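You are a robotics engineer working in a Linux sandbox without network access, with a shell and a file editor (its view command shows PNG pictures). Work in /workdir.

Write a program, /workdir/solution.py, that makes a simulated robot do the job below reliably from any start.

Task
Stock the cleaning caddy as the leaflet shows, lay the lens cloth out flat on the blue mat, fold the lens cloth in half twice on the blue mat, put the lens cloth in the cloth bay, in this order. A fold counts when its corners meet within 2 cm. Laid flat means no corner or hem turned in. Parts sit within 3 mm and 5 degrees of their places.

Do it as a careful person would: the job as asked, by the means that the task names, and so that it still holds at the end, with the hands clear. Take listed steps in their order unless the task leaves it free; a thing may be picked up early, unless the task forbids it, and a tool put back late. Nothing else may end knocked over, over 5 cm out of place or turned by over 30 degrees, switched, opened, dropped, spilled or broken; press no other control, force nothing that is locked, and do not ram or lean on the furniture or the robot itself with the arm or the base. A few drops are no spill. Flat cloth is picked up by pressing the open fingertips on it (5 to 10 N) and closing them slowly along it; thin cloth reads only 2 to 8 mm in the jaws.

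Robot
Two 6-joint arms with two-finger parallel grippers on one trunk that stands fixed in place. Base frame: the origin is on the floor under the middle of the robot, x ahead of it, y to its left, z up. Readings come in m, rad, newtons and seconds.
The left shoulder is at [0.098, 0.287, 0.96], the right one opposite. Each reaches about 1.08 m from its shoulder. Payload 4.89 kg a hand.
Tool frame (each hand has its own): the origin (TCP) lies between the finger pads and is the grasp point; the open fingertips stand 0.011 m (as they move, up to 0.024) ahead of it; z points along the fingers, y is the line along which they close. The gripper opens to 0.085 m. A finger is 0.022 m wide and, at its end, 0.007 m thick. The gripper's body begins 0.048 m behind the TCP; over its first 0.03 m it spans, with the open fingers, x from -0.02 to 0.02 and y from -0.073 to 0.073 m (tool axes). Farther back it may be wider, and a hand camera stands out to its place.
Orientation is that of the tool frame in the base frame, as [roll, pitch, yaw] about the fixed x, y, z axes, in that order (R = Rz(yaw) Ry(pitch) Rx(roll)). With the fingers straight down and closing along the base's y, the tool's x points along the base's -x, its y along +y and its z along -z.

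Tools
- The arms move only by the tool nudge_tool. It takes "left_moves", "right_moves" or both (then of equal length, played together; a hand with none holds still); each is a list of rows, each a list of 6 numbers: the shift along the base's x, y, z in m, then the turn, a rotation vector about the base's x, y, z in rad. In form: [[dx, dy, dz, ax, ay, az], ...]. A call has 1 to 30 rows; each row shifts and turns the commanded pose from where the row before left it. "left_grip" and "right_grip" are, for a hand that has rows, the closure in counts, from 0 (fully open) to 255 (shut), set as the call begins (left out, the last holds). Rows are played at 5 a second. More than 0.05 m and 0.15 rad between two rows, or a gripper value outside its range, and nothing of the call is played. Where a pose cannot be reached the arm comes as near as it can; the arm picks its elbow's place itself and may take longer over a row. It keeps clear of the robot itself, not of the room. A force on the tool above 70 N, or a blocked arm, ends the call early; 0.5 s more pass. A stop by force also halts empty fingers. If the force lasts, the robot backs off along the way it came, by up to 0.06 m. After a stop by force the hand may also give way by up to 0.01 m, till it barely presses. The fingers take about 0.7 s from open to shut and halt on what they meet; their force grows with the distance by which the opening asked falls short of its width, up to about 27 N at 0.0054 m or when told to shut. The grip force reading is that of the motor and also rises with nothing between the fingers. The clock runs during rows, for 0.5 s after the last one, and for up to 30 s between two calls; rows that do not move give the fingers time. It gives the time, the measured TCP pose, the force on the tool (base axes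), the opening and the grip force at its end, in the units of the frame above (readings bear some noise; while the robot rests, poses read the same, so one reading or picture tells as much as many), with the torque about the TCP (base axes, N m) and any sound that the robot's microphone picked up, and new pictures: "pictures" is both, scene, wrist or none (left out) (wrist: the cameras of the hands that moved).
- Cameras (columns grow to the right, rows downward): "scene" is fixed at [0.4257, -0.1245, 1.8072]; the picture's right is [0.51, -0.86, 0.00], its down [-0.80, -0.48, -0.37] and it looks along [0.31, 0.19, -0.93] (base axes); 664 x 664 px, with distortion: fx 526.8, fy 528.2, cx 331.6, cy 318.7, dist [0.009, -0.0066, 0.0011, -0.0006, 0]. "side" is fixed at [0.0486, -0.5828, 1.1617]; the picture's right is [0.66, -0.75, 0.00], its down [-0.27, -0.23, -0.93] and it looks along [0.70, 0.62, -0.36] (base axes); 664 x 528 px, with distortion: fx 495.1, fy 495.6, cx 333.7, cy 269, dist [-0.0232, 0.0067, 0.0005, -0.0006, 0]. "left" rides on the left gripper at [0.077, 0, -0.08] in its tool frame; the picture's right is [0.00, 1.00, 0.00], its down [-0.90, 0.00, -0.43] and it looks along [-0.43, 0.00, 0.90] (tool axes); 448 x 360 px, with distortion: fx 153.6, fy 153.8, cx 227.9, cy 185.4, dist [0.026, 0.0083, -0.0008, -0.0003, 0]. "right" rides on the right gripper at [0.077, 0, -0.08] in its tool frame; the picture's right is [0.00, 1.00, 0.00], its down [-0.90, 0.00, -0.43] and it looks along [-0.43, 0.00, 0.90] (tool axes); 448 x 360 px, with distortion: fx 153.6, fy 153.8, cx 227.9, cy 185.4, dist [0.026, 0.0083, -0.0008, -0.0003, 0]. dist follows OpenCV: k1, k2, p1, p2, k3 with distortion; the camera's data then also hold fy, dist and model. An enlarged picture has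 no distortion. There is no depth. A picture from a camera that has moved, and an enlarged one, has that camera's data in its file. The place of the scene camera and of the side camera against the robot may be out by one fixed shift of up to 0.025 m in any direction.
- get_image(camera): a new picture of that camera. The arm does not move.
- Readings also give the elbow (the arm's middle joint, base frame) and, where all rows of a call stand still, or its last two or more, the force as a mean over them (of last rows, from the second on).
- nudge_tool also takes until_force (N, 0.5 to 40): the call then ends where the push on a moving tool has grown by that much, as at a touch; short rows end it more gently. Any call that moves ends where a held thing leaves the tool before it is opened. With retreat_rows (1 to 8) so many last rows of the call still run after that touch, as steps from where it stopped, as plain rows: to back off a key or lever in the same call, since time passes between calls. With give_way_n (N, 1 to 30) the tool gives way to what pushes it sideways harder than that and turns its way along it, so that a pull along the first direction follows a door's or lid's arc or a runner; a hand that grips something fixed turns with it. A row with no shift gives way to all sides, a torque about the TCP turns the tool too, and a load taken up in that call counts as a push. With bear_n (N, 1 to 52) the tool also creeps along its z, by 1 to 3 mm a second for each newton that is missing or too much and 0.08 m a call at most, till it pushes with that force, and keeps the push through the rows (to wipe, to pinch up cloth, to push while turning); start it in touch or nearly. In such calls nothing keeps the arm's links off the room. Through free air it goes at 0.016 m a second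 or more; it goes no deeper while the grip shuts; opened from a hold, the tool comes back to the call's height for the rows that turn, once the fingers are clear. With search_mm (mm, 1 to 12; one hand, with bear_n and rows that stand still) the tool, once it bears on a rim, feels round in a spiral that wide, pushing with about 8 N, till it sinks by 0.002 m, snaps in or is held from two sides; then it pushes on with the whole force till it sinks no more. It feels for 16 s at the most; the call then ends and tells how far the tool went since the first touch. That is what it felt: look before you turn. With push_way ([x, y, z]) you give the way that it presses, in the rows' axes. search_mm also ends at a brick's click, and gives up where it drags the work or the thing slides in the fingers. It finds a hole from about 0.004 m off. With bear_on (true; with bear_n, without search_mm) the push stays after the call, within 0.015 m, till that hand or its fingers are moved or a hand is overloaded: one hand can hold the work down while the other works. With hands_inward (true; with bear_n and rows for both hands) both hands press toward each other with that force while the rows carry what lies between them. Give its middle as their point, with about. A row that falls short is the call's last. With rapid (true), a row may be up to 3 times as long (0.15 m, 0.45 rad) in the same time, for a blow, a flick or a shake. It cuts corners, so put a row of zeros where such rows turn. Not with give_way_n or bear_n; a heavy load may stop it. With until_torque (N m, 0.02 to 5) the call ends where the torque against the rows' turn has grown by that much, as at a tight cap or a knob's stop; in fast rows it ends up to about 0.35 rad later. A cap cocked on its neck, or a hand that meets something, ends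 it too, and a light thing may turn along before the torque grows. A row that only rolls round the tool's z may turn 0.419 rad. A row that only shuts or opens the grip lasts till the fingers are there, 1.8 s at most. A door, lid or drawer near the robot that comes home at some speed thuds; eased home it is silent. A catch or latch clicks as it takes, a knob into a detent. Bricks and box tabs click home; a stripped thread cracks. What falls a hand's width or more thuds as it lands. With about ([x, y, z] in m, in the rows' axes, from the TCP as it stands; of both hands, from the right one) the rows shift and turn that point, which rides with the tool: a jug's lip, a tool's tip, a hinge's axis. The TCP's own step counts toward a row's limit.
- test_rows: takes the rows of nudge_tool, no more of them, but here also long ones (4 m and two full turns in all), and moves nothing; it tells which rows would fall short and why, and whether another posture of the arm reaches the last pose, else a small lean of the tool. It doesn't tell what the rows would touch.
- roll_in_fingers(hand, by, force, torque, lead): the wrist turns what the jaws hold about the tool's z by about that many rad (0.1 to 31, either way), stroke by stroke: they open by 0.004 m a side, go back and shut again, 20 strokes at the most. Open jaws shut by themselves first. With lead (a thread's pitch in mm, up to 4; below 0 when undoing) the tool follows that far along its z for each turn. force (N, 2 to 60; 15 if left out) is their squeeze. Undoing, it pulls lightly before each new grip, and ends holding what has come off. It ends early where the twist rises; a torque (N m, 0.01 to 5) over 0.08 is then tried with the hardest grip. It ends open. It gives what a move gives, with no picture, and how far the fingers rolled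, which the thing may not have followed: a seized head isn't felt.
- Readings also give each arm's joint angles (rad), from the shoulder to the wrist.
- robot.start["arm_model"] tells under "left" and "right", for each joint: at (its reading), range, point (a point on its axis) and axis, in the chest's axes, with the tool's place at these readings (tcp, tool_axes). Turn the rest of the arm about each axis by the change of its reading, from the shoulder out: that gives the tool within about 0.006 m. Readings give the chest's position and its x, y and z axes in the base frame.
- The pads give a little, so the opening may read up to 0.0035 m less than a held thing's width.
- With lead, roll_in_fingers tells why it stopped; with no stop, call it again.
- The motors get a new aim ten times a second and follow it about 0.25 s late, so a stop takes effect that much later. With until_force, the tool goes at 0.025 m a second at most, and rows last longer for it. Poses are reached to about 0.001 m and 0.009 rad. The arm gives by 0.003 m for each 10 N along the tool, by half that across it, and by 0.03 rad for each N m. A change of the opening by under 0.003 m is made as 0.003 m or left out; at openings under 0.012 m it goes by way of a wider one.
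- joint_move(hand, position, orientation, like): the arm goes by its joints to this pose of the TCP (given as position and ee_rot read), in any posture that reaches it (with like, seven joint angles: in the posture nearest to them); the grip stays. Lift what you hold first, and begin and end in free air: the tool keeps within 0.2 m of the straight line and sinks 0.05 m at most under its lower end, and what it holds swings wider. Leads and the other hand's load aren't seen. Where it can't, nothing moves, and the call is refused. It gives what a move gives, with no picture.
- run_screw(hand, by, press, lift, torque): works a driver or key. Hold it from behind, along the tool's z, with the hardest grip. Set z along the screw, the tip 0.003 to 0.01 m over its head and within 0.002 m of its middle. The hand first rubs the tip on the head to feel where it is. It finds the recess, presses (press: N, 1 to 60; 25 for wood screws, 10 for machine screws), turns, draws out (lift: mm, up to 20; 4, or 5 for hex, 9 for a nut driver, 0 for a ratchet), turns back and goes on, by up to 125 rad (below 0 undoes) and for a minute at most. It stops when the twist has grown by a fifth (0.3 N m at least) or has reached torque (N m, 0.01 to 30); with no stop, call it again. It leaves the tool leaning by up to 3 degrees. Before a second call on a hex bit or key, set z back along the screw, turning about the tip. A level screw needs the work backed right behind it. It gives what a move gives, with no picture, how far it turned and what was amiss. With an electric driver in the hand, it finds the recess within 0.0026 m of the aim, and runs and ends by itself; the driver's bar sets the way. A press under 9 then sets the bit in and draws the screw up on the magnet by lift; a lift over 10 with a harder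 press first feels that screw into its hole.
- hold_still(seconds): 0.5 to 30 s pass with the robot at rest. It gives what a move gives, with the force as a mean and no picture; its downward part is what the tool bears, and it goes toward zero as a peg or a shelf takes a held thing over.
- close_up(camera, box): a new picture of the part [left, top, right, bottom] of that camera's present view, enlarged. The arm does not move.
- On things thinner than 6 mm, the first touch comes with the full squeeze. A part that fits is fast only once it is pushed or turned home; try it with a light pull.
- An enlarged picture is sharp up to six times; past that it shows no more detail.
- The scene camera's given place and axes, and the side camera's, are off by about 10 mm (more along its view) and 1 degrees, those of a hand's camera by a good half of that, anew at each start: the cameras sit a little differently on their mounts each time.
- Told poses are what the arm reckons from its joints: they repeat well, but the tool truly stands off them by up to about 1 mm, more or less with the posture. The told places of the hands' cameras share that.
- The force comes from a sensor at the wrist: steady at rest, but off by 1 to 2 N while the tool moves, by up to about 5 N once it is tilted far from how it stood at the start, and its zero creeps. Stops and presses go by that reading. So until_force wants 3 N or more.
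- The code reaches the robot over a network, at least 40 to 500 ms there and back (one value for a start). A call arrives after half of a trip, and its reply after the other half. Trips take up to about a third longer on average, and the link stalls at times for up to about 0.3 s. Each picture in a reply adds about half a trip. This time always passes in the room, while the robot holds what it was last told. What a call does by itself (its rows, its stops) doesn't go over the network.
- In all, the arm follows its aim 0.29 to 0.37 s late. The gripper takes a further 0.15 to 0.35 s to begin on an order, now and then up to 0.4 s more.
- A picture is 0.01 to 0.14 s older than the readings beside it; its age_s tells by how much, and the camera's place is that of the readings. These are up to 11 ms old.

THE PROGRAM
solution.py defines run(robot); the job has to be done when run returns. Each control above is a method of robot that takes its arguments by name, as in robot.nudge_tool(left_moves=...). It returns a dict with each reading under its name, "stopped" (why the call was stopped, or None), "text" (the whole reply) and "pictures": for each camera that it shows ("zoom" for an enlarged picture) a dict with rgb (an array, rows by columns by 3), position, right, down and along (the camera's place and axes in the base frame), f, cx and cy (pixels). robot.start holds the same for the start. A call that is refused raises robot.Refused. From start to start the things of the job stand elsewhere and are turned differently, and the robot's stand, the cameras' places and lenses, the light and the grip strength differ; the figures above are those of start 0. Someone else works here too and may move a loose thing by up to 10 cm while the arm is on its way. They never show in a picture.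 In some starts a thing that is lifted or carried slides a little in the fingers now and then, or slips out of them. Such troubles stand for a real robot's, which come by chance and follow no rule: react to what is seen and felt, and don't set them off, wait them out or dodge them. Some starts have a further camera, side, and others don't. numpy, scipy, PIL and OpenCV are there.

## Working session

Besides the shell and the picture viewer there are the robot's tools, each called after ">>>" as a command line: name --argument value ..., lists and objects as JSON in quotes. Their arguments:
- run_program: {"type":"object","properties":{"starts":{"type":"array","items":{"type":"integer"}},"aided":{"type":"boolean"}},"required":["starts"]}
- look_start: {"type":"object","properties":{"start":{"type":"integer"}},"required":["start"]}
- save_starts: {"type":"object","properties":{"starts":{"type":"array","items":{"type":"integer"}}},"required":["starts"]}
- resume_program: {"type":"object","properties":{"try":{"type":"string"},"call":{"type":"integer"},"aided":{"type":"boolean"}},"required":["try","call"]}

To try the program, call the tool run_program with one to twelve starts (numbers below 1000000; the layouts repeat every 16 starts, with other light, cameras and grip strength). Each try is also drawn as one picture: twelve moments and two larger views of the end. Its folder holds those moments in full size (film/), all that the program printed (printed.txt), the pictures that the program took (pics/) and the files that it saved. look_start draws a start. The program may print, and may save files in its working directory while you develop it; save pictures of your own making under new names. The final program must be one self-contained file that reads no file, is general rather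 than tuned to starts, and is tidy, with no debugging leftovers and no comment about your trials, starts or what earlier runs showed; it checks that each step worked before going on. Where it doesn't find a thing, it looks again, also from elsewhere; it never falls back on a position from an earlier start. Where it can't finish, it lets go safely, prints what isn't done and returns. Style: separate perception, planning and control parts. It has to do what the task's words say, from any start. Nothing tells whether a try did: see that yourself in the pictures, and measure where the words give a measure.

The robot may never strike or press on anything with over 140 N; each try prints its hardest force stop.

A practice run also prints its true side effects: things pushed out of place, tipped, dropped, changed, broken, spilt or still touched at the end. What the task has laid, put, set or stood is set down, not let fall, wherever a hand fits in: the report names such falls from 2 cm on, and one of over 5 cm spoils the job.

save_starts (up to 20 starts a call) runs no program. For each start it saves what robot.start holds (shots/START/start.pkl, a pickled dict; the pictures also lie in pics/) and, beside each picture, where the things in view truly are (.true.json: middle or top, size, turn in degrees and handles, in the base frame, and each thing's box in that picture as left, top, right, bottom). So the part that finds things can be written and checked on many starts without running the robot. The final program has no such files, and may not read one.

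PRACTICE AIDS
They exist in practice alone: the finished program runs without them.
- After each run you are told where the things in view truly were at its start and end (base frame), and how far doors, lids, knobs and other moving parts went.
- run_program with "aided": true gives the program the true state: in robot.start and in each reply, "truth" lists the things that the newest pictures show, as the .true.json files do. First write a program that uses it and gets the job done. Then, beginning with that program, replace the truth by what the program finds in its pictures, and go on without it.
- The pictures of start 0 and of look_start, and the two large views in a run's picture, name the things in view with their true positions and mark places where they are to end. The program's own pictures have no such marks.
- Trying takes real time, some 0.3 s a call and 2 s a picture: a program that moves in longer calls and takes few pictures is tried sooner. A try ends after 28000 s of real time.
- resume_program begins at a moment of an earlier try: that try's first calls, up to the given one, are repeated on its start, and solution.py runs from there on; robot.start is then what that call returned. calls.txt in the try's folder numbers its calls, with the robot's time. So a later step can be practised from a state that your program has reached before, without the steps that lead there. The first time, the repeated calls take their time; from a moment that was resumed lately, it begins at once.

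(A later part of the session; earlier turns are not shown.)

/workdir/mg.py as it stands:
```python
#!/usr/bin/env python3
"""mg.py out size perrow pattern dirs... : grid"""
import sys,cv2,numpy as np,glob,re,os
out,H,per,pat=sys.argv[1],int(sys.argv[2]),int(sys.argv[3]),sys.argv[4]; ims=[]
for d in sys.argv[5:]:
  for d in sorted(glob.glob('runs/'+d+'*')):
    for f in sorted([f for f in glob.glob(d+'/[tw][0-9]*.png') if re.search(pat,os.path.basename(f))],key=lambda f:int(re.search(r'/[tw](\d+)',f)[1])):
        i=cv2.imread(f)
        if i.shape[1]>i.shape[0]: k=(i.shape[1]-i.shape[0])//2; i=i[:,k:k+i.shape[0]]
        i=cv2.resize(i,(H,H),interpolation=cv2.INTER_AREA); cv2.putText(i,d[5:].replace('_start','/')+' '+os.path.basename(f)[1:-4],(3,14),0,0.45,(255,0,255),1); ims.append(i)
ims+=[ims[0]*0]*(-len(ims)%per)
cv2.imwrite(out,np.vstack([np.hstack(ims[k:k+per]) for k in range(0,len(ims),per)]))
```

```bash
cd /workdir && python3 mg.py v/b.png 380 5 '^w.*(k1).png' 048; ls runs | sed 's/_start.*//' | uniq -c | tail -14 | tr '\n' ' '; for d in $(grep -l 'GAP hang' runs/03[6-9]*/log.txt runs/040*/log.txt); do echo "== $d"; grep -E '^GAP (f2|hang)|VARIANT' $d | sed -e 's/rel B: //' | cut -c1-140; done | head -120
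```

```text
     12 035      12 036      12 037      12 038      12 039      12 040      12 041       1 042       1 043       1 044       1 045       1 046       1 047      12 048 == runs/036_start18/log.txt
GAP f2rel    D-A ( 42 -39  12) C-A ( 25 -51  13) B-A (-14 -105   8) max xy 106 xyz 106
GAP f2       D-A ( 45 -39   6) C-A ( 20 -55  -1) B-A (-17 -105   6) max xy 106 xyz 107
GAP hang     D-A ( 23  11 -12) C-A ( 12  96  31) B-A ( 73  51 102) max xy 97 xyz 135
== runs/036_start2/log.txt
GAP f2rel    D-A (-33 -20  -1) C-A (-38 -55  36) B-A (-12 -57  31) max xy 67 xyz 76
GAP f2       D-A (-32 -18  -2) C-A (-25  -1   2) B-A (-12 -26  23) max xy 37 xyz 37
GAP hang     D-A ( 37  -4   0) C-A ( 40 130  38) B-A ( 62 142 111) max xy 155 xyz 191
== runs/036_start30/log.txt
GAP f2rel    D-A (-26 -19   9) C-A ( 19 -19   0) B-A (-22 -46  29) max xy 51 xyz 59
GAP f2       D-A (-28 -16   4) C-A ( 24 -19   0) B-A (-18 -40  27) max xy 52 xyz 54
GAP hang     D-A ( 12 -22   0) C-A (  7  97  49) B-A ( 27  76  93) max xy 119 xyz 136
== runs/036_start33/log.txt
GAP f2rel    D-A (-22 -35  24) C-A (-100 -51  -2) B-A (-51 -25  15) max xy 112 xyz 112
GAP f2       D-A (-22 -35  25) C-A (-100 -51  -2) B-A (-49 -25  16) max xy 112 xyz 112
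GAP hang     D-A (  1 -20  -5) C-A (-24 -52  77) B-A ( -2 -37  48) max xy 57 xyz 96
== runs/036_start34/log.txt
GAP f2rel    D-A (-14  -2   3) C-A ( -6  -3   8) B-A (-10 -31  20) max xy 33 xyz 38
GAP f2       D-A (-14  -2   3) C-A ( -6  -3   8) B-A (-10 -30  22) max xy 32 xyz 39
GAP hang     D-A (  8  23  40) C-A ( 15  29  42) B-A ( 32   7  54) max xy 33 xyz 63
== runs/036_start49/log.txt
GAP f2rel    D-A (-59   1   3) C-A (-29  -4   0) B-A ( -8 -22  19) max xy 59 xyz 59
GAP f2       D-A (-61   0   4) C-A (-28  -3   0) B-A ( -5 -20  15) max xy 61 xyz 61
GAP hang     D-A ( 29  19  50) C-A ( 21   8  28) B-A ( 50 -11  34) max xy 51 xyz 61
== runs/036_start78/log.txt
GAP f2rel    D-A (-14   1   9) C-A (-31   8  -1) B-A (-36  -9  18) max xy 37 xyz 41
GAP f2       D-A (-13   1   9) C-A (-31   8  -2) B-A (-37  -7  16) max xy 38 xyz 41
GAP hang     D-A (  7   0  10) C-A (  5  -7  27) B-A ( 37 -18  51) max xy 41 xyz 66
== runs/037_start1/log.txt
GAP f2       rel A: D ( 18  28   7) C (-20  20  -6) B ( 22 -14 -16) zA 21 max xy 54 xyz 55
GAP hang     rel A: D ( 75  74 -157) C (-18  56 -58) B ( 26 -39 -24) zA 181 max xy 123 xyz 189
GAP hang     rel A: D (189  53   0) C ( 53  35   0) B ( 34 -55   0) zA 1 max xy 196 xyz 196
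== runs/037_start14/log.txt
GAP f2       rel A: D ( 19  10   4) C ( -9  20  -6) B ( 12 -21  -7) zA 8 max xy 46 xyz 46
GAP hang     rel A: D ( -7   2  28) C ( 13   7 -22) B ( 10 -36   5) zA 28 max xy 43 xyz 54
GAP hang     rel A: D ( 14  -1 -34) C (-34 103 -98) B (  2 -23 -48) zA 206 max xy 131 xyz 146
== runs/037_start17/log.txt
GAP f2       rel A: D ( 51  53  -5) C (  1  28 -15) B (  9 -20 -15) zA 16 max xy 84 xyz 85
GAP hang     D-A ( 91  47  45) C-B (-114  77 -155)
GAP hang     rel A: D ( 12  17  22) C (-12  -5  -7) B (-49 -95  -7) zA 8 max xy 128 xyz 131
== runs/037_start18/log.txt
GAP f2       rel A: D (  8  17   2) C (  6   4  -7) B (  1  -2  -6) zA 7 max xy 20 xyz 22
GAP hang     rel A: D (  1   7  -1) C (-66 134 -78) B (-70 129 -80) zA 186 max xy 149 xyz 169
GAP hang     rel A: D ( 15   6   4) C ( 80 147  -1) B ( 97  91   3) zA 2 max xy 167 xyz 167
== runs/037_start2/log.txt
GAP f2       rel A: D ( -1  21  16) C ( 15   7  -1) B ( 13   6   3) zA 2 max xy 21 xyz 27
GAP hang     rel A: D ( -1  25  16) C (-19 132 -105) B (  1   3   3) zA 160 max xy 133 xyz 170
GAP hang     rel A: D ( -6   0  26) C ( 84  36  68) B (  9 -15  10) zA 25 max xy 97 xyz 114
== runs/037_start30/log.txt
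GAP f2       rel A: D ( -3 -49   0) C ( 27 -20  14) B ( 11 -24   2) zA 1 max xy 49 xyz 49
GAP hang     rel A: D ( -6 -50  -8) C (-19 -11  42) B ( -5 -18  14) zA 20 max xy 50 xyz 65
GAP hang     D-A (  0 -189 -96) C-B (  4  11  -2)
== runs/037_start33/log.txt
GAP f2       rel A: D ( 14  11   8) C ( 10  14  -8) B (  5 -14 -20) zA 21 max xy 28 xyz 39
GAP hang     rel A: D (  3   2 -21) C ( -1  18 -18) B ( -3  -9   0) zA 192 max xy 27 xyz 33
GAP hang     rel A: D (  5  -1  36) C ( 47   5 -42) B ( 12 -21 -28) zA 43 max xy 47 xyz 89
== runs/037_start34/log.txt
GAP f2       rel A: D ( 38  51   3) C ( -7  31 -10) B ( -6 -10 -10) zA 11 max xy 75 xyz 76
GAP hang     rel A: D ( 15  33  55) C ( 25  -3 -34) B ( 18 -11 -33) zA 43 max xy 44 xyz 98
GAP hang     rel A: D (  8  13  15) C ( 72   7 152) B ( 71   1 156) zA 1 max xy 72 xyz 171
== runs/037_start46/log.txt
GAP f2       rel A: D ( 15 -34  -6) C ( 38 -21  16) B ( 26 -34  19) zA 7 max xy 43 xyz 47
GAP hang     D-A (-22 -159 -130) C-B ( 15  -1 -16)
== runs/037_start49/log.txt
GAP f2       rel A: D ( -1  23   6) C ( 16  -2   5) B (-13  16  -3) zA 4 max xy 34 xyz 35
GAP hang     rel A: D ( 50 -11  -6) C ( 38  -3 -85) B ( 38 -11 -38) zA 116 max xy 51 xyz 93
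GAP hang     rel A: D (-29  -8  -5) C (-25  32   7) B (-19  35   3) zA 50 max xy 44 xyz 45
== runs/037_start62/log.txt
GAP f2       rel A: D ( -5  15  14) C (  3 -11   8) B (-35   3  -2) zA 3 max xy 40 xyz 42
GAP hang     rel A: D ( 32   6  70) C (-33  17  -5) B (-38  63  12) zA 102 max xy 90 xyz 107
GAP hang     rel A: D (-15  -3  -1) C ( -1  -9 -29) B ( -2  23 -45) zA 54 max xy 32 xyz 53
== runs/037_start78/log.txt
GAP f2       rel A: D ( -5  14  -9) C (  7  -5 -18) B ( -5   6 -23) zA 24 max xy 22 xyz 24
GAP hang     rel A: D (  0  12  -8) C (  0 -23 -39) B ( -1 -12 -40) zA 200 max xy 35 xyz 47
GAP hang     rel A: D ( 11  10  -9) C (  6 -17 -35) B (  1  -9 -35) zA 36 max xy 27 xyz 39
== runs/038_start1/log.txt
GAP f2       rel A: D ( 23   3 -17) C (  1   0 -22) B (  3   7 -22) zA 23 max xy 23 xyz 29
GAP hang     rel A: D (  2  -3 -39) C ( -4   3 -28) B ( 60  79 -136) zA 191 max xy 100 xyz 168
== runs/038_start14/log.txt
GAP f2       rel A: D (-16   1   0) C (-21 -23 -19) B (-21  -9 -16) zA 20 max xy 31 xyz 36
GAP hang     rel A: D ( -6   0  14) C (-49 -14 -22) B (-31  12 -26) zA 58 max xy 51 xyz 58
GAP hang     rel A: D (  4  -5 -14) C ( -9   6 -23) B (  6 135 -120) zA 179 max xy 140 xyz 181
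== runs/038_start2/log.txt
GAP f2       rel A: D (-102  41 -18) C ( -6 -50 -22) B (-44 -30 -29) zA 30 max xy 132 xyz 132
GAP hang     rel A: D (-53  70 -73) C (  6 -45 -11) B ( 56 -30 -168) zA 174 max xy 148 xyz 180
GAP hang     rel A: D (-62  16  85) C (-44 -69 -72) B (-27  12 -57) zA 104 max xy 87 xyz 179
== runs/038_start33/log.txt
GAP f2       rel A: D ( 39  -8 -15) C ( 19 -18 -35) B ( 19   0 -33) zA 36 max xy 40 xyz 44
GAP hang     rel A: D ( 25   2 -67) C ( 30 108 -152) B (  5 111 -143) zA 193 max xy 112 xyz 189
GAP hang     D-A ( -3  -6 -39) C-B (-33 -51  -4)
== runs/038_start34/log.txt
GAP f2       rel A: D ( 20  16   6) C ( -3  50  -6) B (  8  51  -6) zA 7 max xy 52 xyz 52
GAP hang     rel A: D (-13  15   2) C ( 31 129 -133) B ( 29 139 -121) zA 174 max xy 142 xyz 188
GAP hang     rel A: D ( 40  59 -12) C ( 15  13   7) B (  2 143  90) zA 64 max xy 143 xyz 169
== runs/038_start49/log.txt
GAP f2       rel A: D ( 22  14 -18) C ( 32  19 -25) B ( 28   6 -26) zA 27 max xy 37 xyz 45
GAP hang     rel A: D (-23 -48 163) C (-14 -56 148) B (-32  81  54) zA 8 max xy 138 xyz 171
GAP hang     rel A: D ( 43  11 -82) C ( 37  42 -132) B (-44  49 -39) zA 139 max xy 95 xyz 143
== runs/038_start62/log.txt
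GAP f2       rel A: D ( 53   4  -5) C ( 27  23 -19) B ( 27  -7 -20) zA 21 max xy 53 xyz 53
GAP hang     D-A ( 24 -19 -41) C-B (-10  36  45)
GAP hang     D-A (-16  -9 -26) C-B (-10  -9 -29)
== runs/038_start78/log.txt
GAP f2       rel A: D ( -7 -14   4) C (-57 -33  -5) B (-56  -1  -8) zA 9 max xy 66 xyz 66
GAP hang     rel A: D ( -4 -14  -4) C (-30 -37  40) B (-36  31  -3) zA 53 max xy 68 xyz 81
GAP hang     D-A (  5  -5  14) C-B (-24 -66  -2)
== runs/039_start17/log.txt
GAP f2   C ( -2 -17   0) D (  6  -5  17) A (-14 -11  29) zB 1 max xy 21 xyz 34
GAP hang C ( 12 -23  14) D ( 31 -32  25) A ( 38 -45  40) zB 56 max xy 59 xyz 71
GAP f2   C ( -8 -13   9) D (-24 -32   8) A (-35 -42  21) zB 1 max xy 55 xyz 59
GAP hang C (  5   1   4) D ( 26 -35  25) A ( 31 -56  51) zB 61 max xy 64 xyz 82
GAP f2   C ( -2  11   5) D (-25 -33   9) A (-46 -53  12) zB 1 max xy 78 xyz 78
== runs/039_start30/log.txt
GAP f2   C (  3 -10   0) D ( 10  -2  10) A (  9  -1  14) zB 1 max xy 11 xyz 18
GAP hang C (-12 -19  28) D ( 21  -9  22) A ( 25 -11  27) zB 59 max xy 38 xyz 38
GAP f2   C (-36 -25   0) D (-15  -7   4) A (-15  -6   9) zB 9 max xy 44 xyz 44
GAP hang C (-18   1  21) D ( 20   0  13) A ( 21 -14  28) zB 64 max xy 42 xyz 42
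GAP f2   C (-32  -9  -7) D ( -9   2   1) A (-20 -17   9) zB 8 max xy 33 xyz 34
== runs/039_start46/log.txt
GAP f2   C (  3  -8   6) D ( 10  -8  13) A ( 12  -5  18) zB 1 max xy 13 xyz 22
```

View /workdir/v/b.png

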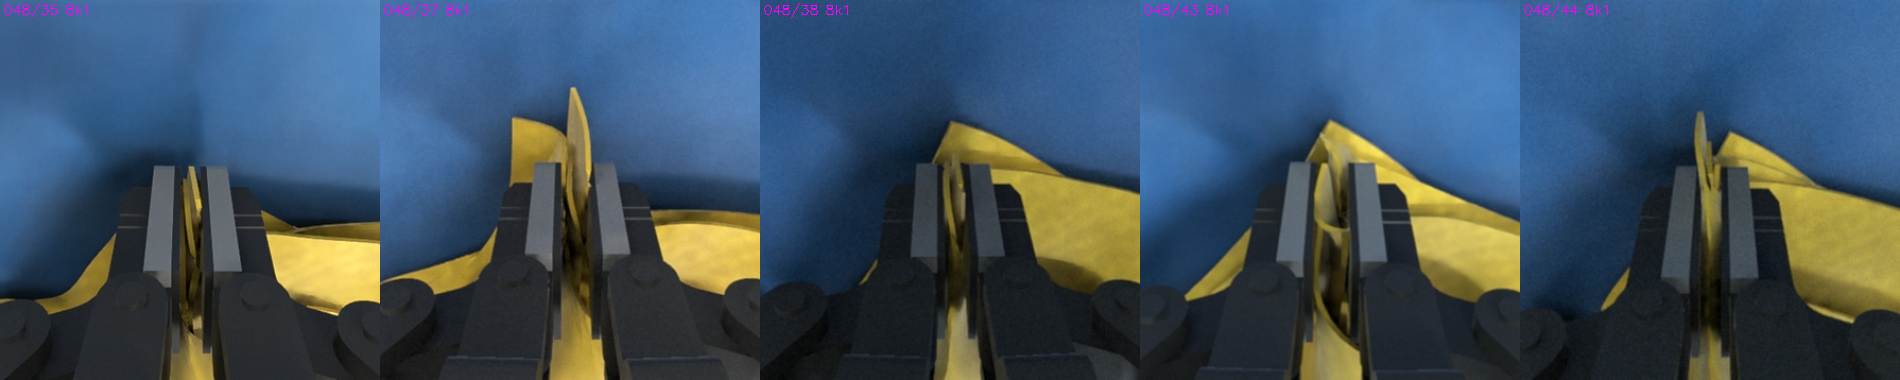

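```bash
cd /workdir && for d in $(grep -l 'GAP hang' runs/039*/log.txt runs/040*/log.txt); do echo "== $d"; grep -E '^GAP (f2|hang)|VARIANT' $d | sed -e 's/rel B: //' -e 's/ zB.*max//' | tr -s ' ' | cut -c1-130; done | tail -n +12 | head -90; sed -n '/^def scoop/,/^def lay_in_bay/p' src_c13/u_cloth.py
```

```text
GAP f2 C (-32 -9 -7) D ( -9 2 1) A (-20 -17 9) xy 33 xyz 34
== runs/039_start46/log.txt
GAP f2 C ( 3 -8 6) D ( 10 -8 13) A ( 12 -5 18) xy 13 xyz 22
GAP hang C ( 3 -9 -2) D ( 21 4 10) A ( 35 -9 14) xy 36 xyz 39
GAP f2 C ( 1 -11 6) D ( -6 9 5) A ( -7 -8 11) xy 21 xyz 21
GAP hang C ( 7 -6 -4) D ( 12 -8 23) A ( 21 -27 35) xy 34 xyz 49
== runs/039_start49/log.txt
GAP f2 C ( -1 -17 6) D ( 9 -14 15) A ( 8 -8 17) xy 17 xyz 22
GAP hang C ( 3 -21 8) D ( 13 -10 -1) A ( 16 -7 4) xy 21 xyz 23
GAP f2 C ( -9 -19 6) D ( 2 -8 10) A ( -2 -6 15) xy 21 xyz 22
GAP hang C ( 12 -41 27) D ( 20 -33 23) A ( 26 -34 30) xy 43 xyz 52
GAP f2 C (-23 -36 -3) D (-20 -32 0) A (-25 -32 5) xy 43 xyz 43
== runs/040_start1/log.txt
GAP f2 C ( 5 -8 1) D ( 9 -1 7) A ( 10 -5 14) xy 11 xyz 18
VARIANT {}
GAP hang C ( 16 -21 22) D ( 21 -2 20) A ( 29 -6 24) xy 30 xyz 38
GAP f2 C ( -9 -27 0) D (-12 -10 6) A (-13 -14 12) xy 28 xyz 28
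VARIANT {'th': 1.0, 'ins': 0.035, 'w3': 0.035, 'dz3': -0.001}
GAP hang C ( -3 -16 1) D ( 13 -12 26) A ( 19 -24 35) xy 31 xyz 46
GAP f2 C ( 6 -16 0) D ( -9 -17 6) A ( -8 -22 12) xy 23 xyz 26
VARIANT {'ins': 0.042, 'w3': 0.05, 'dz3': -0.001}
GAP hang C ( 2 -8 -12) D ( 18 -13 12) A ( 25 -20 18) xy 32 xyz 40
GAP f2 C ( 12 -12 0) D ( -6 -15 7) A ( -6 -18 12) xy 19 xyz 22
== runs/040_start14/log.txt
GAP f2 C ( 2 0 1) D ( 6 7 7) A ( 3 -2 13) xy 9 xyz 13
VARIANT {'ins': 0.042, 'w3': 0.05, 'dz3': -0.001}
GAP hang C ( 2 -2 -8) D ( 15 -1 15) A ( 17 -10 19) xy 20 xyz 32
GAP f2 C ( -5 -9 0) D (-15 -9 6) A (-19 -16 10) xy 25 xyz 27
VARIANT {}
GAP hang C ( 1 -8 -8) D ( 11 -12 16) A ( 13 -15 20) xy 20 xyz 31
GAP f2 C ( 8 -5 1) D ( 4 -4 9) A ( -2 -13 13) xy 13 xyz 18
VARIANT {'th': 1.0, 'ins': 0.035, 'w3': 0.035, 'dz3': -0.001}
== runs/040_start17/log.txt
GAP f2 C ( 1 -12 -4) D ( 7 -3 12) A ( 4 -5 16) xy 12 xyz 21
VARIANT {'dz3': -0.002}
GAP hang C ( -1 -7 -5) D ( 24 8 -13) A ( 28 0 -4) xy 30 xyz 30
GAP f2 C ( 0 -24 0) D ( 8 -9 6) A ( 4 -13 12) xy 24 xyz 24
VARIANT {'slice': 0.013, 'dz3': -0.001}
GAP hang C ( -3 -23 3) D ( 17 -12 1) A ( 23 -16 10) xy 28 xyz 30
GAP f2 C ( -9 -32 -3) D ( -4 -19 6) A (-10 -23 10) xy 33 xyz 33
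VARIANT {'lift3': 0.012, 'dz3': -0.001, 'ins': 0.035}
GAP hang C (-27 -29 40) D ( -4 -21 34) A ( 16 -22 41) xy 44 xyz 56
== runs/040_start2/log.txt
GAP f2 C ( 3 -8 0) D ( 12 5 14) A ( 7 4 19) xy 16 xyz 23
VARIANT {'th': 1.0, 'ins': 0.035, 'w3': 0.035, 'dz3': -0.001}
GAP hang C ( 7 -5 -2) D ( 31 -8 26) A ( 31 8 33) xy 32 xyz 46
GAP f2 C ( 8 -7 4) D ( -8 -5 15) A (-10 6 11) xy 22 xyz 23
VARIANT {'slice': 0.013, 'dz3': -0.001}
GAP hang C ( -3 33 -39) D ( 16 25 -18) A ( 28 -26 52) xy 67 xyz 113
GAP f2 C ( 19 45 -2) D ( 33 27 -2) A (-20 -26 5) xy 81 xyz 81
VARIANT {'th': 0.6, 'ins': 0.025, 'w3': 0.045, 'dz3': -0.001}
GAP f2 C ( 22 48 0) D ( 46 43 1) A ( -2 -17 2) xy 77 xyz 77
== runs/040_start30/log.txt
GAP f2 C ( 6 0 2) D ( 3 0 11) A ( 5 -4 20) xy 6 xyz 21
VARIANT {'slice': 0.013, 'dz3': -0.001}
GAP hang C ( -9 -9 17) D ( 17 -7 18) A ( 26 -12 19) xy 35 xyz 35
GAP f2 C (-19 -19 -5) D ( -8 -9 2) A ( -7 -14 8) xy 27 xyz 27
VARIANT {'th': 0.6, 'ins': 0.025, 'w3': 0.045, 'dz3': -0.001}
GAP hang C ( 8 16 -8) D ( 14 7 10) A ( 23 -30 50) xy 48 xyz 76
GAP f2 C ( 20 21 0) D ( 2 5 8) A (-40 -36 6) xy 83 xyz 83
VARIANT {'ins': 0.042, 'w3': 0.05, 'dz3': -0.001}
GAP f2 C ( 21 22 -1) D ( 6 4 8) A (-38 -43 1) xy 88 xyz 88
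== runs/040_start46/log.txt
GAP f2 C ( 0 -3 6) D ( 5 1 12) A ( 5 2 20) xy 7 xyz 21
VARIANT {'lift3': 0.012, 'dz3': -0.001, 'ins': 0.035}
GAP hang C ( -2 -13 14) D ( 11 -11 13) A ( 19 -16 19) xy 25 xyz 31
GAP f2 C ( 3 -18 5) D ( -2 -23 10) A ( -5 -29 16) xy 29 xyz 33
VARIANT {'ins': 0.042, 'w3': 0.05, 'dz3': -0.001}
GAP hang C ( 8 -28 20) D ( 17 -23 23) A ( 42 -52 42) xy 67 xyz 79
GAP f2 C ( -7 -27 2) D ( -6 -25 3) A (-19 -55 8) xy 58 xyz 59
VARIANT {'slice': 0.013, 'dz3': -0.001}
def scoop_up(bench, cloth):
    """Take both ends of the last crease from the side and lift the folded cloth till it hangs; gives the span, or None."""
    body, opening = bench.body, PAR['w3']
    span = crease_scoop(cloth, bench.mat[3], opening)
    before = span.inset(PAR['slice'], -PAR['ins'] - 0.01).poses()
    if come_over(body, before, opening) or not cloth.unmoved(body.view("left"), span.tip("left")):
        return None
    body.move({hand: [before[hand], pose] for hand, pose in span.poses().items()}, step=0.01, rest=1)
    if PAR['lift3']: body.shift(dict.fromkeys(HANDS, UP*PAR['lift3']), 2)
    log('   in',[body.force(h) for h in HANDS]); wpic(body,'right','f3o')
    body.jaws(dict.fromkeys(HANDS, opening / 2))
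    body.jaws(dict.fromkeys(HANDS, 0.0))
    plog(body,HANDS); wpic(body,'right','f3R')
    if not both_hold(body):
        let_go(body, HANDS, -AHEAD)
        return None
    span = replace(span_now(body), tilt=span.tilt)
    top = replace(span, middle=at(span.middle + span.ahead * 0.11, bench.mat[3] + 0.2), tilt=0.0)
    way = [span, replace(span.shifted(span.ahead * 0.03 + UP * 0.06), tilt=span.tilt / 2), top]
    return top if follow(body, way, 0.025) else None


def lay_in_bay(bench, top):
```

```bash
cd /workdir && ls -t dev | head -8; cat dev/e35.py; for r in 042 043 044 045 046 047; do echo "== $r"; cat runs/${r}_*/log.txt | cut -c1-170 | head -24; done
```

```text
e36.py
base.py
e35.py
e34.py
ck2.py
e33.py
ck.py
e32.py
def rel(b,tag):
    b.robot.get_image(camera='right'); T=own(); t=b.tip('right')
    log(tag,'open %.4f tipz %.1f'%(b.opening('right'),(t[2]-0.742)*1000),*['ABCD'[j]+str(np.round((T[j]-t)*1000).astype(int)) for j in range(4)],b.force('right'))
def ktest(b,tau=0.785,a=0.021,bb=0.021,w=0.085,F=10,steps=(0,),psi=0.0,pitch=0.0,dh=None,rows=2,rebear=0):
    T=own(); P=np.array([T[:,0].max()-a,T[:,1].min()+bb,0.742]); yaw=np.pi/2+tau if tau<1.2 else tau-np.pi/2
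    def pose(w):
        ps=psi if dh is None else min(0.35,dh/max(w,1e-3))
        return on_fingertips(tips_at('right',P,yaw,leaning(-heading(tau),ps)+leaning(heading(tau-np.pi/2),pitch)))
    p=pose(w); p=p.raised(abs(p.axes[2,1])*w/2)
    come_over(b,{'right':p},w,0.03); rel(b,'before')
    b.move({'right':[p.raised(0.004-tip_setback(w))]},{'right':w},step=0.02,until_force=10)
    b.stay(['right'],6,bear_n=F,push_way=DOWN); rel(b,'down  ')
    for s in steps:
        if dh is not None:
            now=b.pose('right'); q=pose(max(s,0.012)); q=q.shifted(now.tip-q.tip)
            b.move({'right':[q]},{'right':s},bear_n=F,push_way=DOWN,rest=rows-1)
        else: b.stay(['right'],rows,{'right':s},bear_n=F,push_way=DOWN)
        if rebear and s: b.stay(['right'],rebear,bear_n=F,push_way=DOWN)
        rel(b,'%.3f '%s)
    wpic(b,'right','shut')
    b.shift({'right':UP*0.02},2); rel(b,'LIFT2 '); wpic(b,'right','lift')
    b.shift({'right':UP*0.07-AHEAD*0.03},4); b.stay(['right'],2); rel(b,'LIFT9 ')
def run(robot):
    k=int(open('/tmp/kcount').read()); open('/tmp/kcount','w').write(str(k+1)); o=eval(open('/tmp/kvars').read())[k]
    robot=Spy(robot); b=Body(robot); b.view('scene'); log('VARIANT',k,o); ktest(b,**o)
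== 042
VARIANT 0 {}
before open 0.0847 tipz 29.6 A[ 20 -14 -14] B[ 10 -15 -29] C[ 15 -21 -28] D[ 18 -18 -15] [0.1 0.  0.4]
down   open 0.0855 tipz -10.9 A[ 20 -14  27] B[ 10 -15  12] C[ 15 -21  13] D[ 18 -18  26] [-0.9  0.8  9.2]
0.000  open 0.0072 tipz 2.5 A[11 -7 23] B[ 10 -10  -2] C[ 11 -16  10] D[ 14 -13  17] [-3.  -1.2 11.4]
LIFT2  open 0.0068 tipz 17.4 A[11 -7 24] B[10 -7 -5] C[ 11 -16  11] D[ 14 -13  17] [ 0.2 -0.2 -0.4]
LIFT9  open 0.0068 tipz 86.9 A[11 -7 23] B[ 9 -7 -5] C[ 10 -17  10] D[ 14 -14  17] [ 0.7 -0.3 -0.4]
== 043
VARIANT 1 {'steps': (0.07, 0.055, 0.04, 0.025, 0.012, 0), 'rebear': 2}
before open 0.0847 tipz 29.1 A[ 21 -14 -13] B[ 11 -15 -28] C[ 16 -21 -27] D[ 19 -18 -14] [ 0.1 -0.2  0.3]
down   open 0.0855 tipz -10.8 A[ 20 -14  26] B[ 10 -15  12] C[ 15 -21  13] D[ 17 -18  26] [-2.5 -0.8  9.5]
0.070  open 0.0684 tipz -4.9 A[ 21 -12  23] B[ 10 -15   6] C[ 15 -19   6] D[ 19 -16  21] [ 0.2  1.2 10. ]
0.055  open 0.0540 tipz -1.6 A[19 -9 27] B[  9 -15   3] C[ 13 -18   3] D[ 17 -14  23] [ 0.1 -2.   9.1]
0.040  open 0.0380 tipz 0.9 A[18 -5 31] B[11 -7  0] C[ 14 -13   4] D[ 13 -11  29] [-1.7 -0.8  9.9]
0.025  open 0.0228 tipz 2.2 A[18 -7 27] B[  6 -10   0] C[ 11 -16  18] D[13 -7 29] [-1.6 -0.8  9.7]
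0.012  open 0.0106 tipz 2.5 A[ 16 -10  26] B[ 5 -9 -2] C[ 11 -13  21] D[11 -9 29] [-1.7 -0.7  9.9]
0.000  open 0.0046 tipz 2.4 A[ 13 -12  28] B[ 7 -8 -1] C[ 11 -14  22] D[ 10 -11  30] [-1.7 -0.4  9.9]
LIFT2  open 0.0046 tipz 16.9 A[ 13 -12  27] B[ 6 -7 -2] C[ 11 -14  22] D[ 10 -11  29] [ 0.2  0.3 -0.4]
LIFT9  open 0.0046 tipz 87.4 A[ 13 -12  28] B[ 6 -7 -1] C[ 11 -13  22] D[ 10 -11  30] [ 0.8  0.2 -0.6]
== 044
VARIANT 2 {'F': 22, 'steps': (0.06, 0.04, 0.02, 0), 'rebear': 2}
before open 0.0847 tipz 29.5 A[ 20 -14 -14] B[ 10 -15 -29] C[ 15 -21 -28] D[ 18 -18 -15] [0.2 0.  0.3]
down   open 0.0855 tipz -11.1 A[ 21 -14  26] B[ 11 -15  12] C[ 16 -21  13] D[ 18 -18  26] [-3.6  0.  21.5]
0.060  open 0.0597 tipz -2.7 A[ 21 -11  23] B[ 11 -15   4] C[ 14 -20   4] D[ 20 -15  20] [-1.4 -1.7 22.8]
0.040  open 0.0414 tipz 0.6 A[18 -4 31] B[ 10 -13   2] C[ 13 -17   3] D[ 12 -13  26] [-1.4 -1.7 22.8]
0.020  open 0.0205 tipz 2.3 A[16 -4 32] B[10  1  0] C[ 11 -13   6] D[ 13 -11  30] [-3.9 -1.  23.6]
0.000  open 0.0049 tipz 2.4 A[ 11 -10  31] B[ 6 -6 -1] C[ 11 -13   4] D[ 14 -12  28] [-5.6 -2.6 22.1]
LIFT2  open 0.0049 tipz 10.2 A[ 12 -10  31] B[ 7 -6 -1] C[ 11 -13   4] D[ 15 -12  28] [ 0.3 -0.1 -0.5]
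LIFT9  open 0.0049 tipz 80.4 A[ 12 -10  31] B[ 6 -7 -1] C[ 11 -14   4] D[ 14 -12  28] [ 0.7  0.1 -0.7]
== 045
VARIANT 3 {'tau': 1.5707963267948966, 'a': 0.026, 'bb': 0.02, 'w': 0.055, 'psi': 0.1, 'F': 25}
before open 0.0547 tipz 32.8 A[ 27 -13 -17] B[ 17 -14 -32] C[ 22 -20 -31] D[ 25 -17 -18] [-0.1  0.   0. ]
down   open 0.0574 tipz -0.4 A[ 27 -11  13] B[ 16 -12   1] C[ 21 -18   2] D[ 25 -15  15] [-6.4 -5.1 24.1]
0.000  open 0.0068 tipz 5.3 A[31  4 25] B[ 14 -13  -4] C[16 -3 -4] D[12 -4 17] [-0.9  1.1 24.6]
LIFT2  open 0.0053 tipz 10.1 A[32  1 23] B[ 16 -14  -9] C[15 -2 -4] D[12 -3 17] [ 0.6 -0.3 -0.4]
LIFT9  open 0.0053 tipz 79.7 A[32  2 24] B[ 47 -13 -75] C[16 -2 -4] D[13 -3 17] [ 0.3 -0.2 -0.7]
== 046
VARIANT 4 {'tau': 1.5707963267948966, 'a': 0.026, 'bb': 0.02, 'w': 0.055, 'dh': 0.004, 'F': 12, 'steps': (0.04, 0.028, 0.016, 0), 'rebear': 2}
before open 0.0547 tipz 31.6 A[ 25 -12 -16] B[ 15 -13 -31] C[ 20 -19 -30] D[ 23 -16 -17] [ 0.2 -0.4  0.2]
down   open 0.0555 tipz 0.6 A[ 27 -13  12] B[ 16 -15   0] C[ 21 -20   1] D[ 25 -18  14] [-3.9 -1.  11.5]
0.040  open 0.0403 tipz 3.0 A[ 26 -19   8] B[ 15 -12  -2] C[ 20 -19  -2] D[ 24 -20   7] [-3.8 -5.  12.1]
0.028  open 0.0277 tipz 4.7 A[ 25 -20   7] B[ 15 -11  -4] C[ 20 -13  -1] D[ 22 -17   0] [-1.4 -7.5 12.4]
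0.016  open 0.0160 tipz 5.7 A[ 25 -12  10] B[16 -7 -5] C[18 -7 -2] D[22 -9  3] [-1.4 -4.6 11.5]
0.000  open 0.0080 tipz 5.3 A[16 -6 24] B[16 -5 -5] C[14 -2  4] D[13 -4  1] [-1.8 -7.8 11.1]
LIFT2  open 0.0076 tipz 18.9 A[14 -5 21] B[15 -2 -6] C[12 -3  4] D[13 -3  0] [-0.6 -0.1 -1.2]
LIFT9  open 0.0076 tipz 89.0 A[15 -5 20] B[ 47 -11 -84] C[13 -3  4] D[13 -4  0] [-0.3 -0.3 -1.1]
== 047
VARIANT 5 {'a': 0.03, 'bb': 0.03, 'w': 0.045, 'F': 30}
before open 0.0448 tipz 29.9 A[ 31 -23 -14] B[ 21 -24 -29] C[ 26 -30 -28] D[ 29 -27 -15] [0.3 0.1 0.7]
down   open 0.0464 tipz 3.5 A[ 30 -24   4] B[ 19 -24  -3] C[ 24 -30  -1] D[ 27 -29   5] [-5.9 -1.2 30.1]
0.000  open 0.0065 tipz 6.0 A[ 25 -19  20] B[ 15 -27  -5] C[ 22 -34  -3] D[ 21 -29  12] [ 2.6  4.2 30.5]
LIFT2  open 0.0023 tipz 7.6 A[ 31 -12  12] B[ 20 -24  -7] C[ 24 -33  -5] D[ 16 -36   5] [1.4 0.6 1.7]
LIFT9  open 0.0023 tipz 76.7 A[ 30 -12  12] B[ 50 -24 -76] C[ 55 -32 -76] D[ 58 -33 -65] [ 0.6  0.  -0.4]
```

```bash
cd /workdir && python3 - <<'E'
import cv2,numpy as np
fs=['048_start32/t2r1','048_start32/t3r1','048_start32/t4r1','048_start45/t3r1','048_start41/t4x','048_start41/t7x','048_start39/t7x','048_start65/t11x']
ims=[cv2.imread('runs/%s.png'%f) for f in fs]
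cv2.imwrite('v/a.png',np.vstack([np.hstack(ims[:4]),np.hstack(ims[4:])]))
E
sed -n '/^\[56/,/^\[125/p' runs/048_start32/log.txt | cut -c1-150; sed -n '/^\[69/,/^\[135/p' runs/048_start41/log.txt | cut -c1-150;  sed -n '/^\[60/,/^\[128/p' runs/048_start45/log.txt | cut -c1-150
```

```text
[56 78] x spread 0.308 open 0.35 chords [0.24  0.18  0.072 0.246] size [0.216 0.254] flat False
[60 86] corners
     [0.8579 0.146  0.7435] in -174 ang 102 notch 1.35 side 1 [-0.0681 -0.0136] B [-2.1 -1.   0.5]
     [0.8771 0.3646 0.7531] in -142 ang 101 notch 0.99 side -1 [-0.1372 -0.0048] A [ 0.1 -2.4 -2.9]
     [0.8075 0.377  0.7582] in -35 ang 73 notch 0.30 side 1 [0.0065 0.0137] A 
[64 89] corners
     [0.8759 0.365  0.7546] in -144 ang 102 notch 1.16 side -1 [-0.0797 -0.0644] A [-1.1 -2.  -1.4]
   squeeze left 0.0030 [0.8695 0.3602 0.7512] 0.0024
PINCH [0.0024] Al[11  8  5]
[74 106] corners
     [0.7568 0.1504 0.7439] in 4 ang 92 notch 0.84 side -1 [ 0.0394 -0.046 ] B [  4.8   3.4 -12.1]
     [0.7785 0.1315 0.7439] in 88 ang 112 notch 0.04 side 1 [-0.0124 -0.004 ] B 
     [0.9974 0.2894 0.7439] in 141 ang 77 notch 0.56 side -1 [0.0122 0.0926] C 
     [0.7021 0.3473 0.7439] in -36 ang 73 notch 0.79 side -1 [0.0277 0.0067] A 
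[78 114] corners
     [0.7532 0.1472 0.7599] in 5 ang 91 notch 0.93 side -1 [ 0.0579 -0.0349] B [ 1.2 -0.8  3.9]
     [0.7737 0.1298 0.7531] in 89 ang 105 notch 0.12 side 1 [-0.0158 -0.0044] B 
   squeeze right 0.0060 [0.7542 0.1472 0.7533] 0.0009
   squeeze right 0.0072 [0.7541 0.1471 0.7532] 0.0
   squeeze right 0.0084 [0.7541 0.1473 0.7515] 0.0
   squeeze right 0.0096 [0.7546 0.1478 0.75  ] 0.0
   squeeze right 0.0108 [0.7541 0.1472 0.749 ] 0.0
   squeeze right 0.0120 [0.7538 0.1475 0.7482] 0.0
   squeeze right 0.0132 [0.7542 0.1472 0.7465] 0.0
PINCH [0.0033] Br[-19   5 -13]
taut 0.223 [0.002, 0.0024]
[117 186] hang cloth [[0.706, 0.093, 1.078], [0.708, -0.151, 1.062], [0.612, -0.167, 0.813], [0.674, 0.068, 0.806]] 0.14 1.082
[125 203] r1 spread 0.792 open 0.85 chords [0.279 0.225 0.242 0.29 ] size [0.29  0.294] flat False
[69 104] x spread 0.313 open 0.35 chords [0.249 0.243 0.18  0.074] size [0.225 0.248] flat False
[73 111] corners
     [0.9691 0.1832 0.744 ] in -161 ang 98 notch 1.55 side 1 [-0.0653 -0.0367] B [-1.9 -0.8  1. ]
     [0.9215 0.3967 0.755 ] in -125 ang 104 notch 1.09 side -1 [-0.133  -0.0453] A [-1.5 -0.3 -1. ]
     [0.8509 0.3894 0.761 ] in -19 ang 73 notch 0.24 side 1 [0.0024 0.0185] A 
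[77 114] corners
     [0.9213 0.3974 0.7549] in -126 ang 108 notch 1.27 side -1 [-0.0794 -0.0586] A [-1.7  0.4 -1.1]
   squeeze left 0.0030 [0.9171 0.3911 0.752 ] 0.0016
   squeeze left 0.0042 [0.9165 0.3902 0.7513] 0.0024
PINCH [0.0024] Al[ 8 11  6]
[91 149] corners
     [0.8749 0.1552 0.7451] in 26 ang 97 notch 0.87 side -1 [ 0.044  -0.0284] B [ 4.9  2.2 -9.9]
     [0.8984 0.1457 0.7451] in 109 ang 104 notch 0.14 side 1 [-0.0111 -0.0077] B 
     [1.0667 0.3627 0.7451] in 173 ang 73 notch 0.21 side -1 [-0.0085  0.0767] C 
     [0.7755 0.3534 0.7451] in -18 ang 117 notch 0.68 side 1 [0.     0.0626] A 
     [0.764  0.3244 0.7451] in -8 ang 103 notch 0.68 side -1 [0.0093 0.0064] A 
[95 156] corners
     [0.8715 0.1544 0.7602] in 25 ang 91 notch 0.93 side -1 [ 0.051 -0.032] B [2.5 1.4 5.2]
     [0.8961 0.1445 0.7541] in 109 ang 104 notch 0.17 side 1 [-0.0146 -0.0094] B 
   [97] text: clock: 159.5 left_position: [0.7465, 0.3329, 0.7822] left_ee_rot: [2.517, -0.691, 1.173] left_force: [-0.4, -0.7, 0.5] left_wrist_torque
[101 167] corners
     [0.764  0.3239 0.7451] in -10 ang 109 notch 0.43 side -1 [0.0075 0.0052] A 
     [0.8737 0.156  0.7451] in 25 ang 97 notch 0.77 side -1 [ 0.0453 -0.0295] B [ 4.7  3.  -9.9]
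     [0.8987 0.1457 0.7451] in 110 ang 103 notch 0.16 side 1 [-0.0106 -0.0076] B 
     [1.0664 0.3632 0.7451] in 175 ang 71 notch 0.24 side -1 [-0.0091  0.078 ] C 
     [0.7752 0.3532 0.7451] in -19 ang 119 notch 0.64 side 1 [0.     0.0634] A 
[105 175] corners
     [0.8712 0.1543 0.7572] in 25 ang 91 notch 0.93 side -1 [ 0.0494 -0.0312] B [2.2 1.3 2.2]
     [0.8956 0.1445 0.7531] in 107 ang 103 notch 0.17 side 1 [-0.0132 -0.0086] B 
   [107] text: clock: 178.6 left_position: [0.7465, 0.3328, 0.7822] left_ee_rot: [2.517, -0.691, 1.172] left_force: [-0.8, -0.7, 0.3] left_wrist_torqu
   squeeze right 0.0060 [0.8771 0.159  0.7466] 0.0
   [112] text: clock: 194.7 left_position: [0.7465, 0.3328, 0.7822] left_ee_rot: [2.517, -0.691, 1.172] left_force: [-0.9, -0.7, 0.3] left_wrist_torqu
   squeeze right 0.0072 [0.8771 0.159  0.7466] 0.0
   [117] text: clock: 201.8 left_position: [0.7465, 0.3329, 0.7822] left_ee_rot: [2.517, -0.691, 1.172] left_force: [-1.0, -0.7, 0.3] left_wrist_torqu
PINCH [0.0] Br[ -8 -10 -17]
[135 240] x spread 0.379 open 0.43 chords [0.086 0.364 0.336 0.142] size [0.164 0.409] flat False
[60 98] x spread 0.309 open 0.35 chords [0.242 0.182 0.074 0.245] size [0.229 0.244] flat False
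[64 107] corners
     [0.8534 0.0945 0.7559] in 103 ang 122 notch 0.19 side 1 [-0.0439 -0.0048] B 
     [0.8707 0.1097 0.743 ] in 173 ang 99 notch 1.27 side 1 [-0.0666 -0.0187] B [-2.3  1.7 -0. ]
     [0.8712 0.3361 0.7558] in -137 ang 92 notch 1.06 side -1 [-0.1397 -0.0147] A [-2.8  0.1 -0.2]
     [0.8013 0.3414 0.759 ] in -31 ang 75 notch 0.27 side 1 [0.0181 0.0341] A 
[68 111] corners
     [0.8717 0.3364 0.7559] in -143 ang 93 notch 1.23 side -1 [-0.0825 -0.0523] A [-2.3  0.4 -0.1]
   squeeze left 0.0030 [0.8655 0.3323 0.7523] 0.0
   squeeze left 0.0042 [0.8656 0.3309 0.752 ] 0.0
   squeeze left 0.0054 [0.865  0.3315 0.7504] 0.0
   squeeze left 0.0066 [0.8659 0.3321 0.7496] 0.0
   squeeze left 0.0078 [0.8649 0.3313 0.7474] 0.0021
PINCH [0.0021] Al[  2   7 -18]
[94 177] corners
     [0.7605 0.1177 0.7442] in 13 ang 86 notch 0.92 side -1 [ 0.0326 -0.0395] B [  4.5   3.7 -12.8]
     [0.7819 0.1037 0.7442] in 89 ang 107 notch 0.15 side -1 [-0.0131  0.0188] B 
     [1.0007 0.2596 0.7442] in 162 ang 98 notch 0.60 side -1 [0.011 0.095] C 
     [0.6942 0.3119 0.7442] in -49 ang 92 notch 0.90 side -1 [0.0125 0.0044] A 
[98 186] corners
     [0.7587 0.1138 0.7594] in 12 ang 93 notch 0.96 side -1 [ 0.0516 -0.0336] B [ 2.7 -0.2  2.4]
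     [0.7791 0.0988 0.7571] in 95 ang 100 notch 0.22 side 1 [-0.019  -0.0055] B 
   squeeze right 0.0060 [0.7599 0.1142 0.7529] 0.0
   squeeze right 0.0072 [0.7597 0.1137 0.7523] 0.0
   squeeze right 0.0084 [0.7594 0.1138 0.751 ] 0.0
   squeeze right 0.0096 [0.7599 0.1146 0.7501] 0.0021
PINCH [0.0021] Br[ 8  2 -6]
taut 0.292 [0.0021, 0.0021]
[120 250] hang cloth [[0.702, 0.083, 1.064], [0.695, -0.218, 1.07], [0.697, -0.224, 0.807], [0.686, 0.053, 0.788]] 0.1 1.085
[128 267] r1 spread 0.929 open 0.98 chords [0.279 0.291 0.298 0.293] size [0.298 0.319] flat True
```

View /workdir/v/a.png

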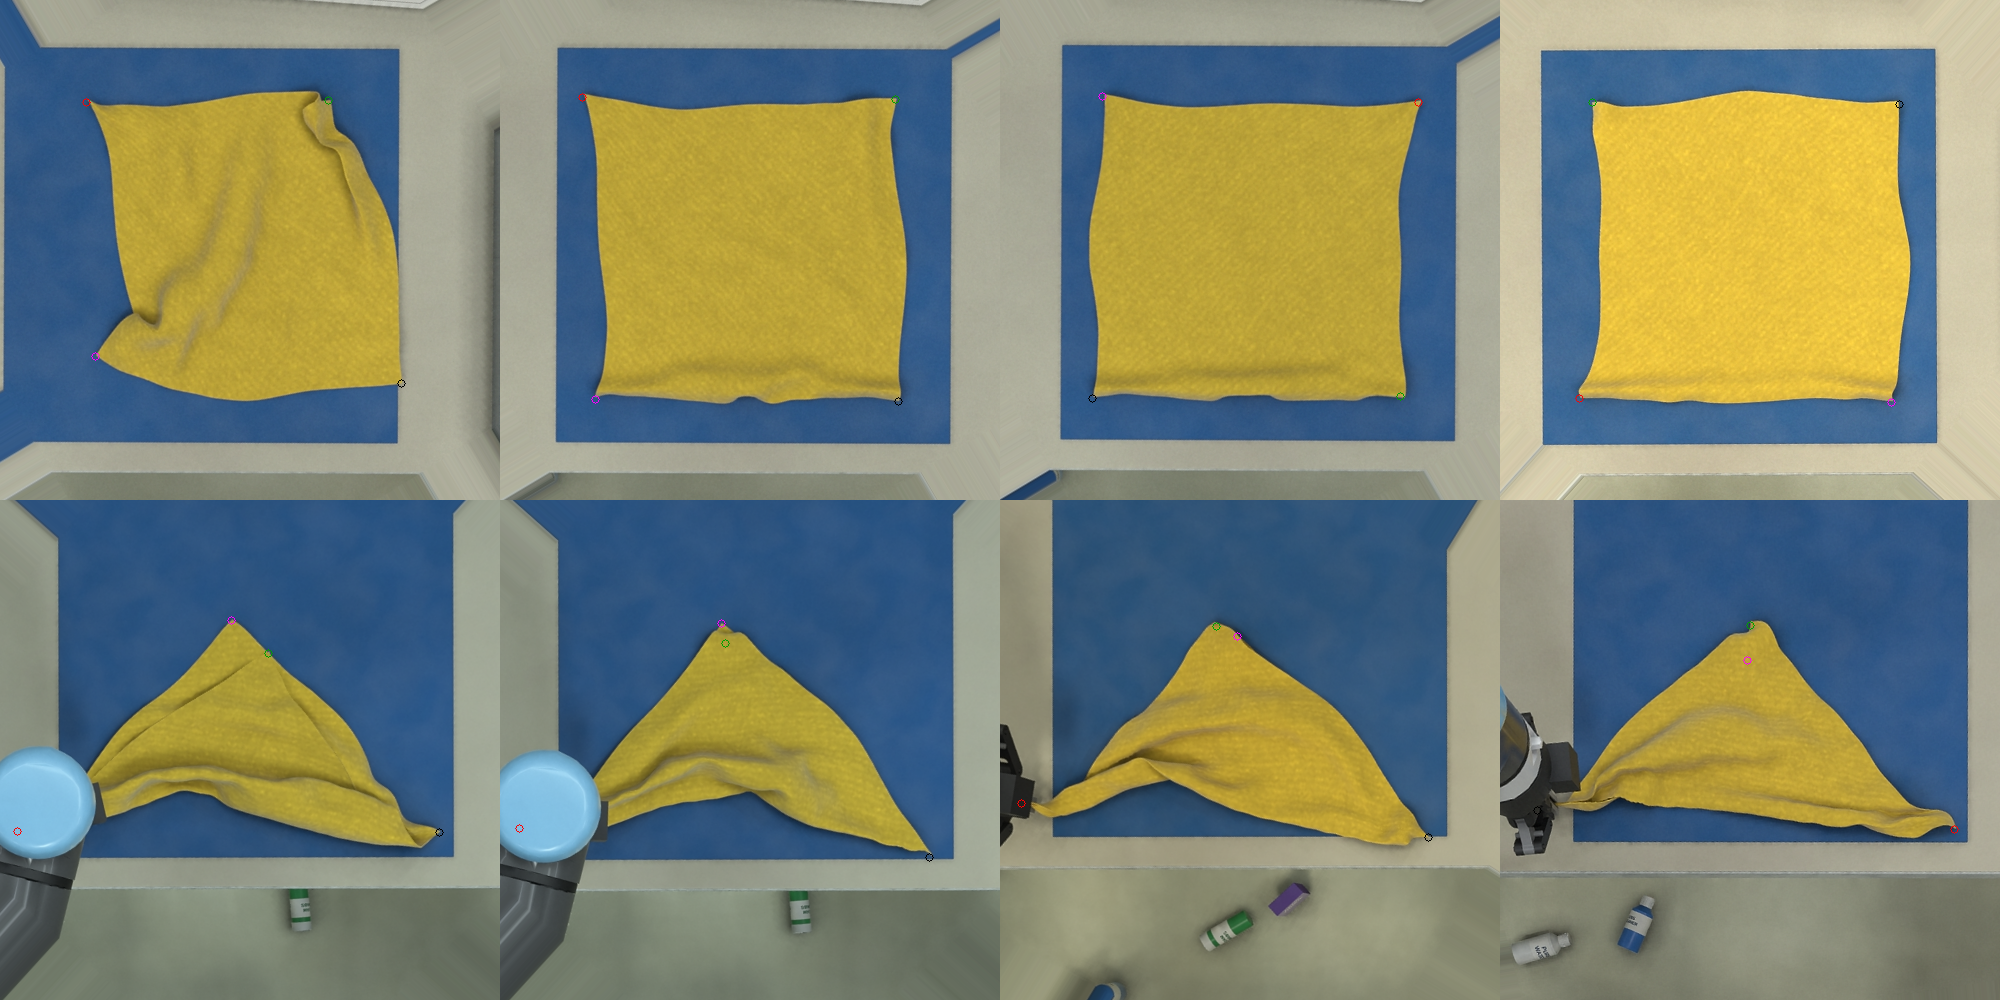

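```bash
cd /workdir && sed -n '94,120p' runs/048_start41/calls.txt | cut -c1-260; grep -a 'text:' runs/048_start41/log.txt | head -2; grep -l 'text:' runs/04[018]*/log.txt; grep -h 'squeeze right' runs/04[018]*/log.txt | awk '{print $3, $NF}' | sort | uniq -c | sort -k2,2 -k1,1nr | head -40
```

```text
94 156.3 s nudge_tool
95 156.5 s close_up
96 158.5 s nudge_tool
97 159.5 s nudge_tool
98 160.8 s nudge_tool
99 166.7 s nudge_tool
100 166.9 s get_image
101 167.1 s close_up
102 172.8 s nudge_tool
103 172.9 s close_up
104 175.4 s nudge_tool
105 175.6 s close_up
106 177.4 s nudge_tool
107 178.6 s nudge_tool
108 180.3 s nudge_tool
109 186.2 s nudge_tool
110 192.1 s nudge_tool
111 193.8 s nudge_tool
112 194.7 s nudge_tool
113 196.1 s nudge_tool
114 197.4 s nudge_tool
115 199.0 s nudge_tool
116 200.8 s nudge_tool
117 201.8 s nudge_tool
118 203.6 s nudge_tool
119 205.7 s nudge_tool
120 206.8 s nudge_tool
   [97] text: clock: 159.5 left_position: [0.7465, 0.3329, 0.7822] left_ee_rot: [2.517, -0.691, 1.173] left_force: [-0.4, -0.7, 0.5] left_wrist_torque: [0.01, -0.03, 0.07] left_opening: 0.0024 left_finger_force: 3.0 left_joint angles: [0.026, 0.88, 0.0, 1.953, 3.698, 1.843, -2.3] left_elbow: [0.3869, 0.4041, 1.231] right_position: [0.8637, 0.1535, 0.8673] right_ee_rot: [-3.133, -0.419, 0.401] right_force: [0.2,
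   [107] text: clock: 178.6 left_position: [0.7465, 0.3328, 0.7822] left_ee_rot: [2.517, -0.691, 1.172] left_force: [-0.8, -0.7, 0.3] left_wrist_torque: [0.04, -0.1, 0.07] left_opening: 0.0024 left_finger_force: 2.7 left_joint angles: [0.026, 0.88, 0.0, 1.953, 3.698, 1.843, -2.3] left_elbow: [0.3869, 0.4041, 1.231] right_position: [0.867, 0.1558, 0.8093] right_ee_rot: [-3.138, -0.428, 0.407] right_force: [0.9, -
runs/040_start30/log.txt
runs/048_start35/log.txt
runs/048_start37/log.txt
runs/048_start38/log.txt
runs/048_start41/log.txt
runs/048_start44/log.txt
      8 0.0060 0.002
      5 0.0060 0.0021
      4 0.0060 0.0
      4 0.0060 0.0015
      2 0.0060 0.0016
      2 0.0060 0.0019
      2 0.0060 0.0022
      1 0.0060 0.0006
      1 0.0060 0.0009
      6 0.0072 0.0
      4 0.0084 0.0
      1 0.0084 0.0016
      2 0.0096 0.0
      1 0.0096 0.0019
      1 0.0096 0.0021
      2 0.0108 0.0
      2 0.0120 0.0
      2 0.0132 0.0
```

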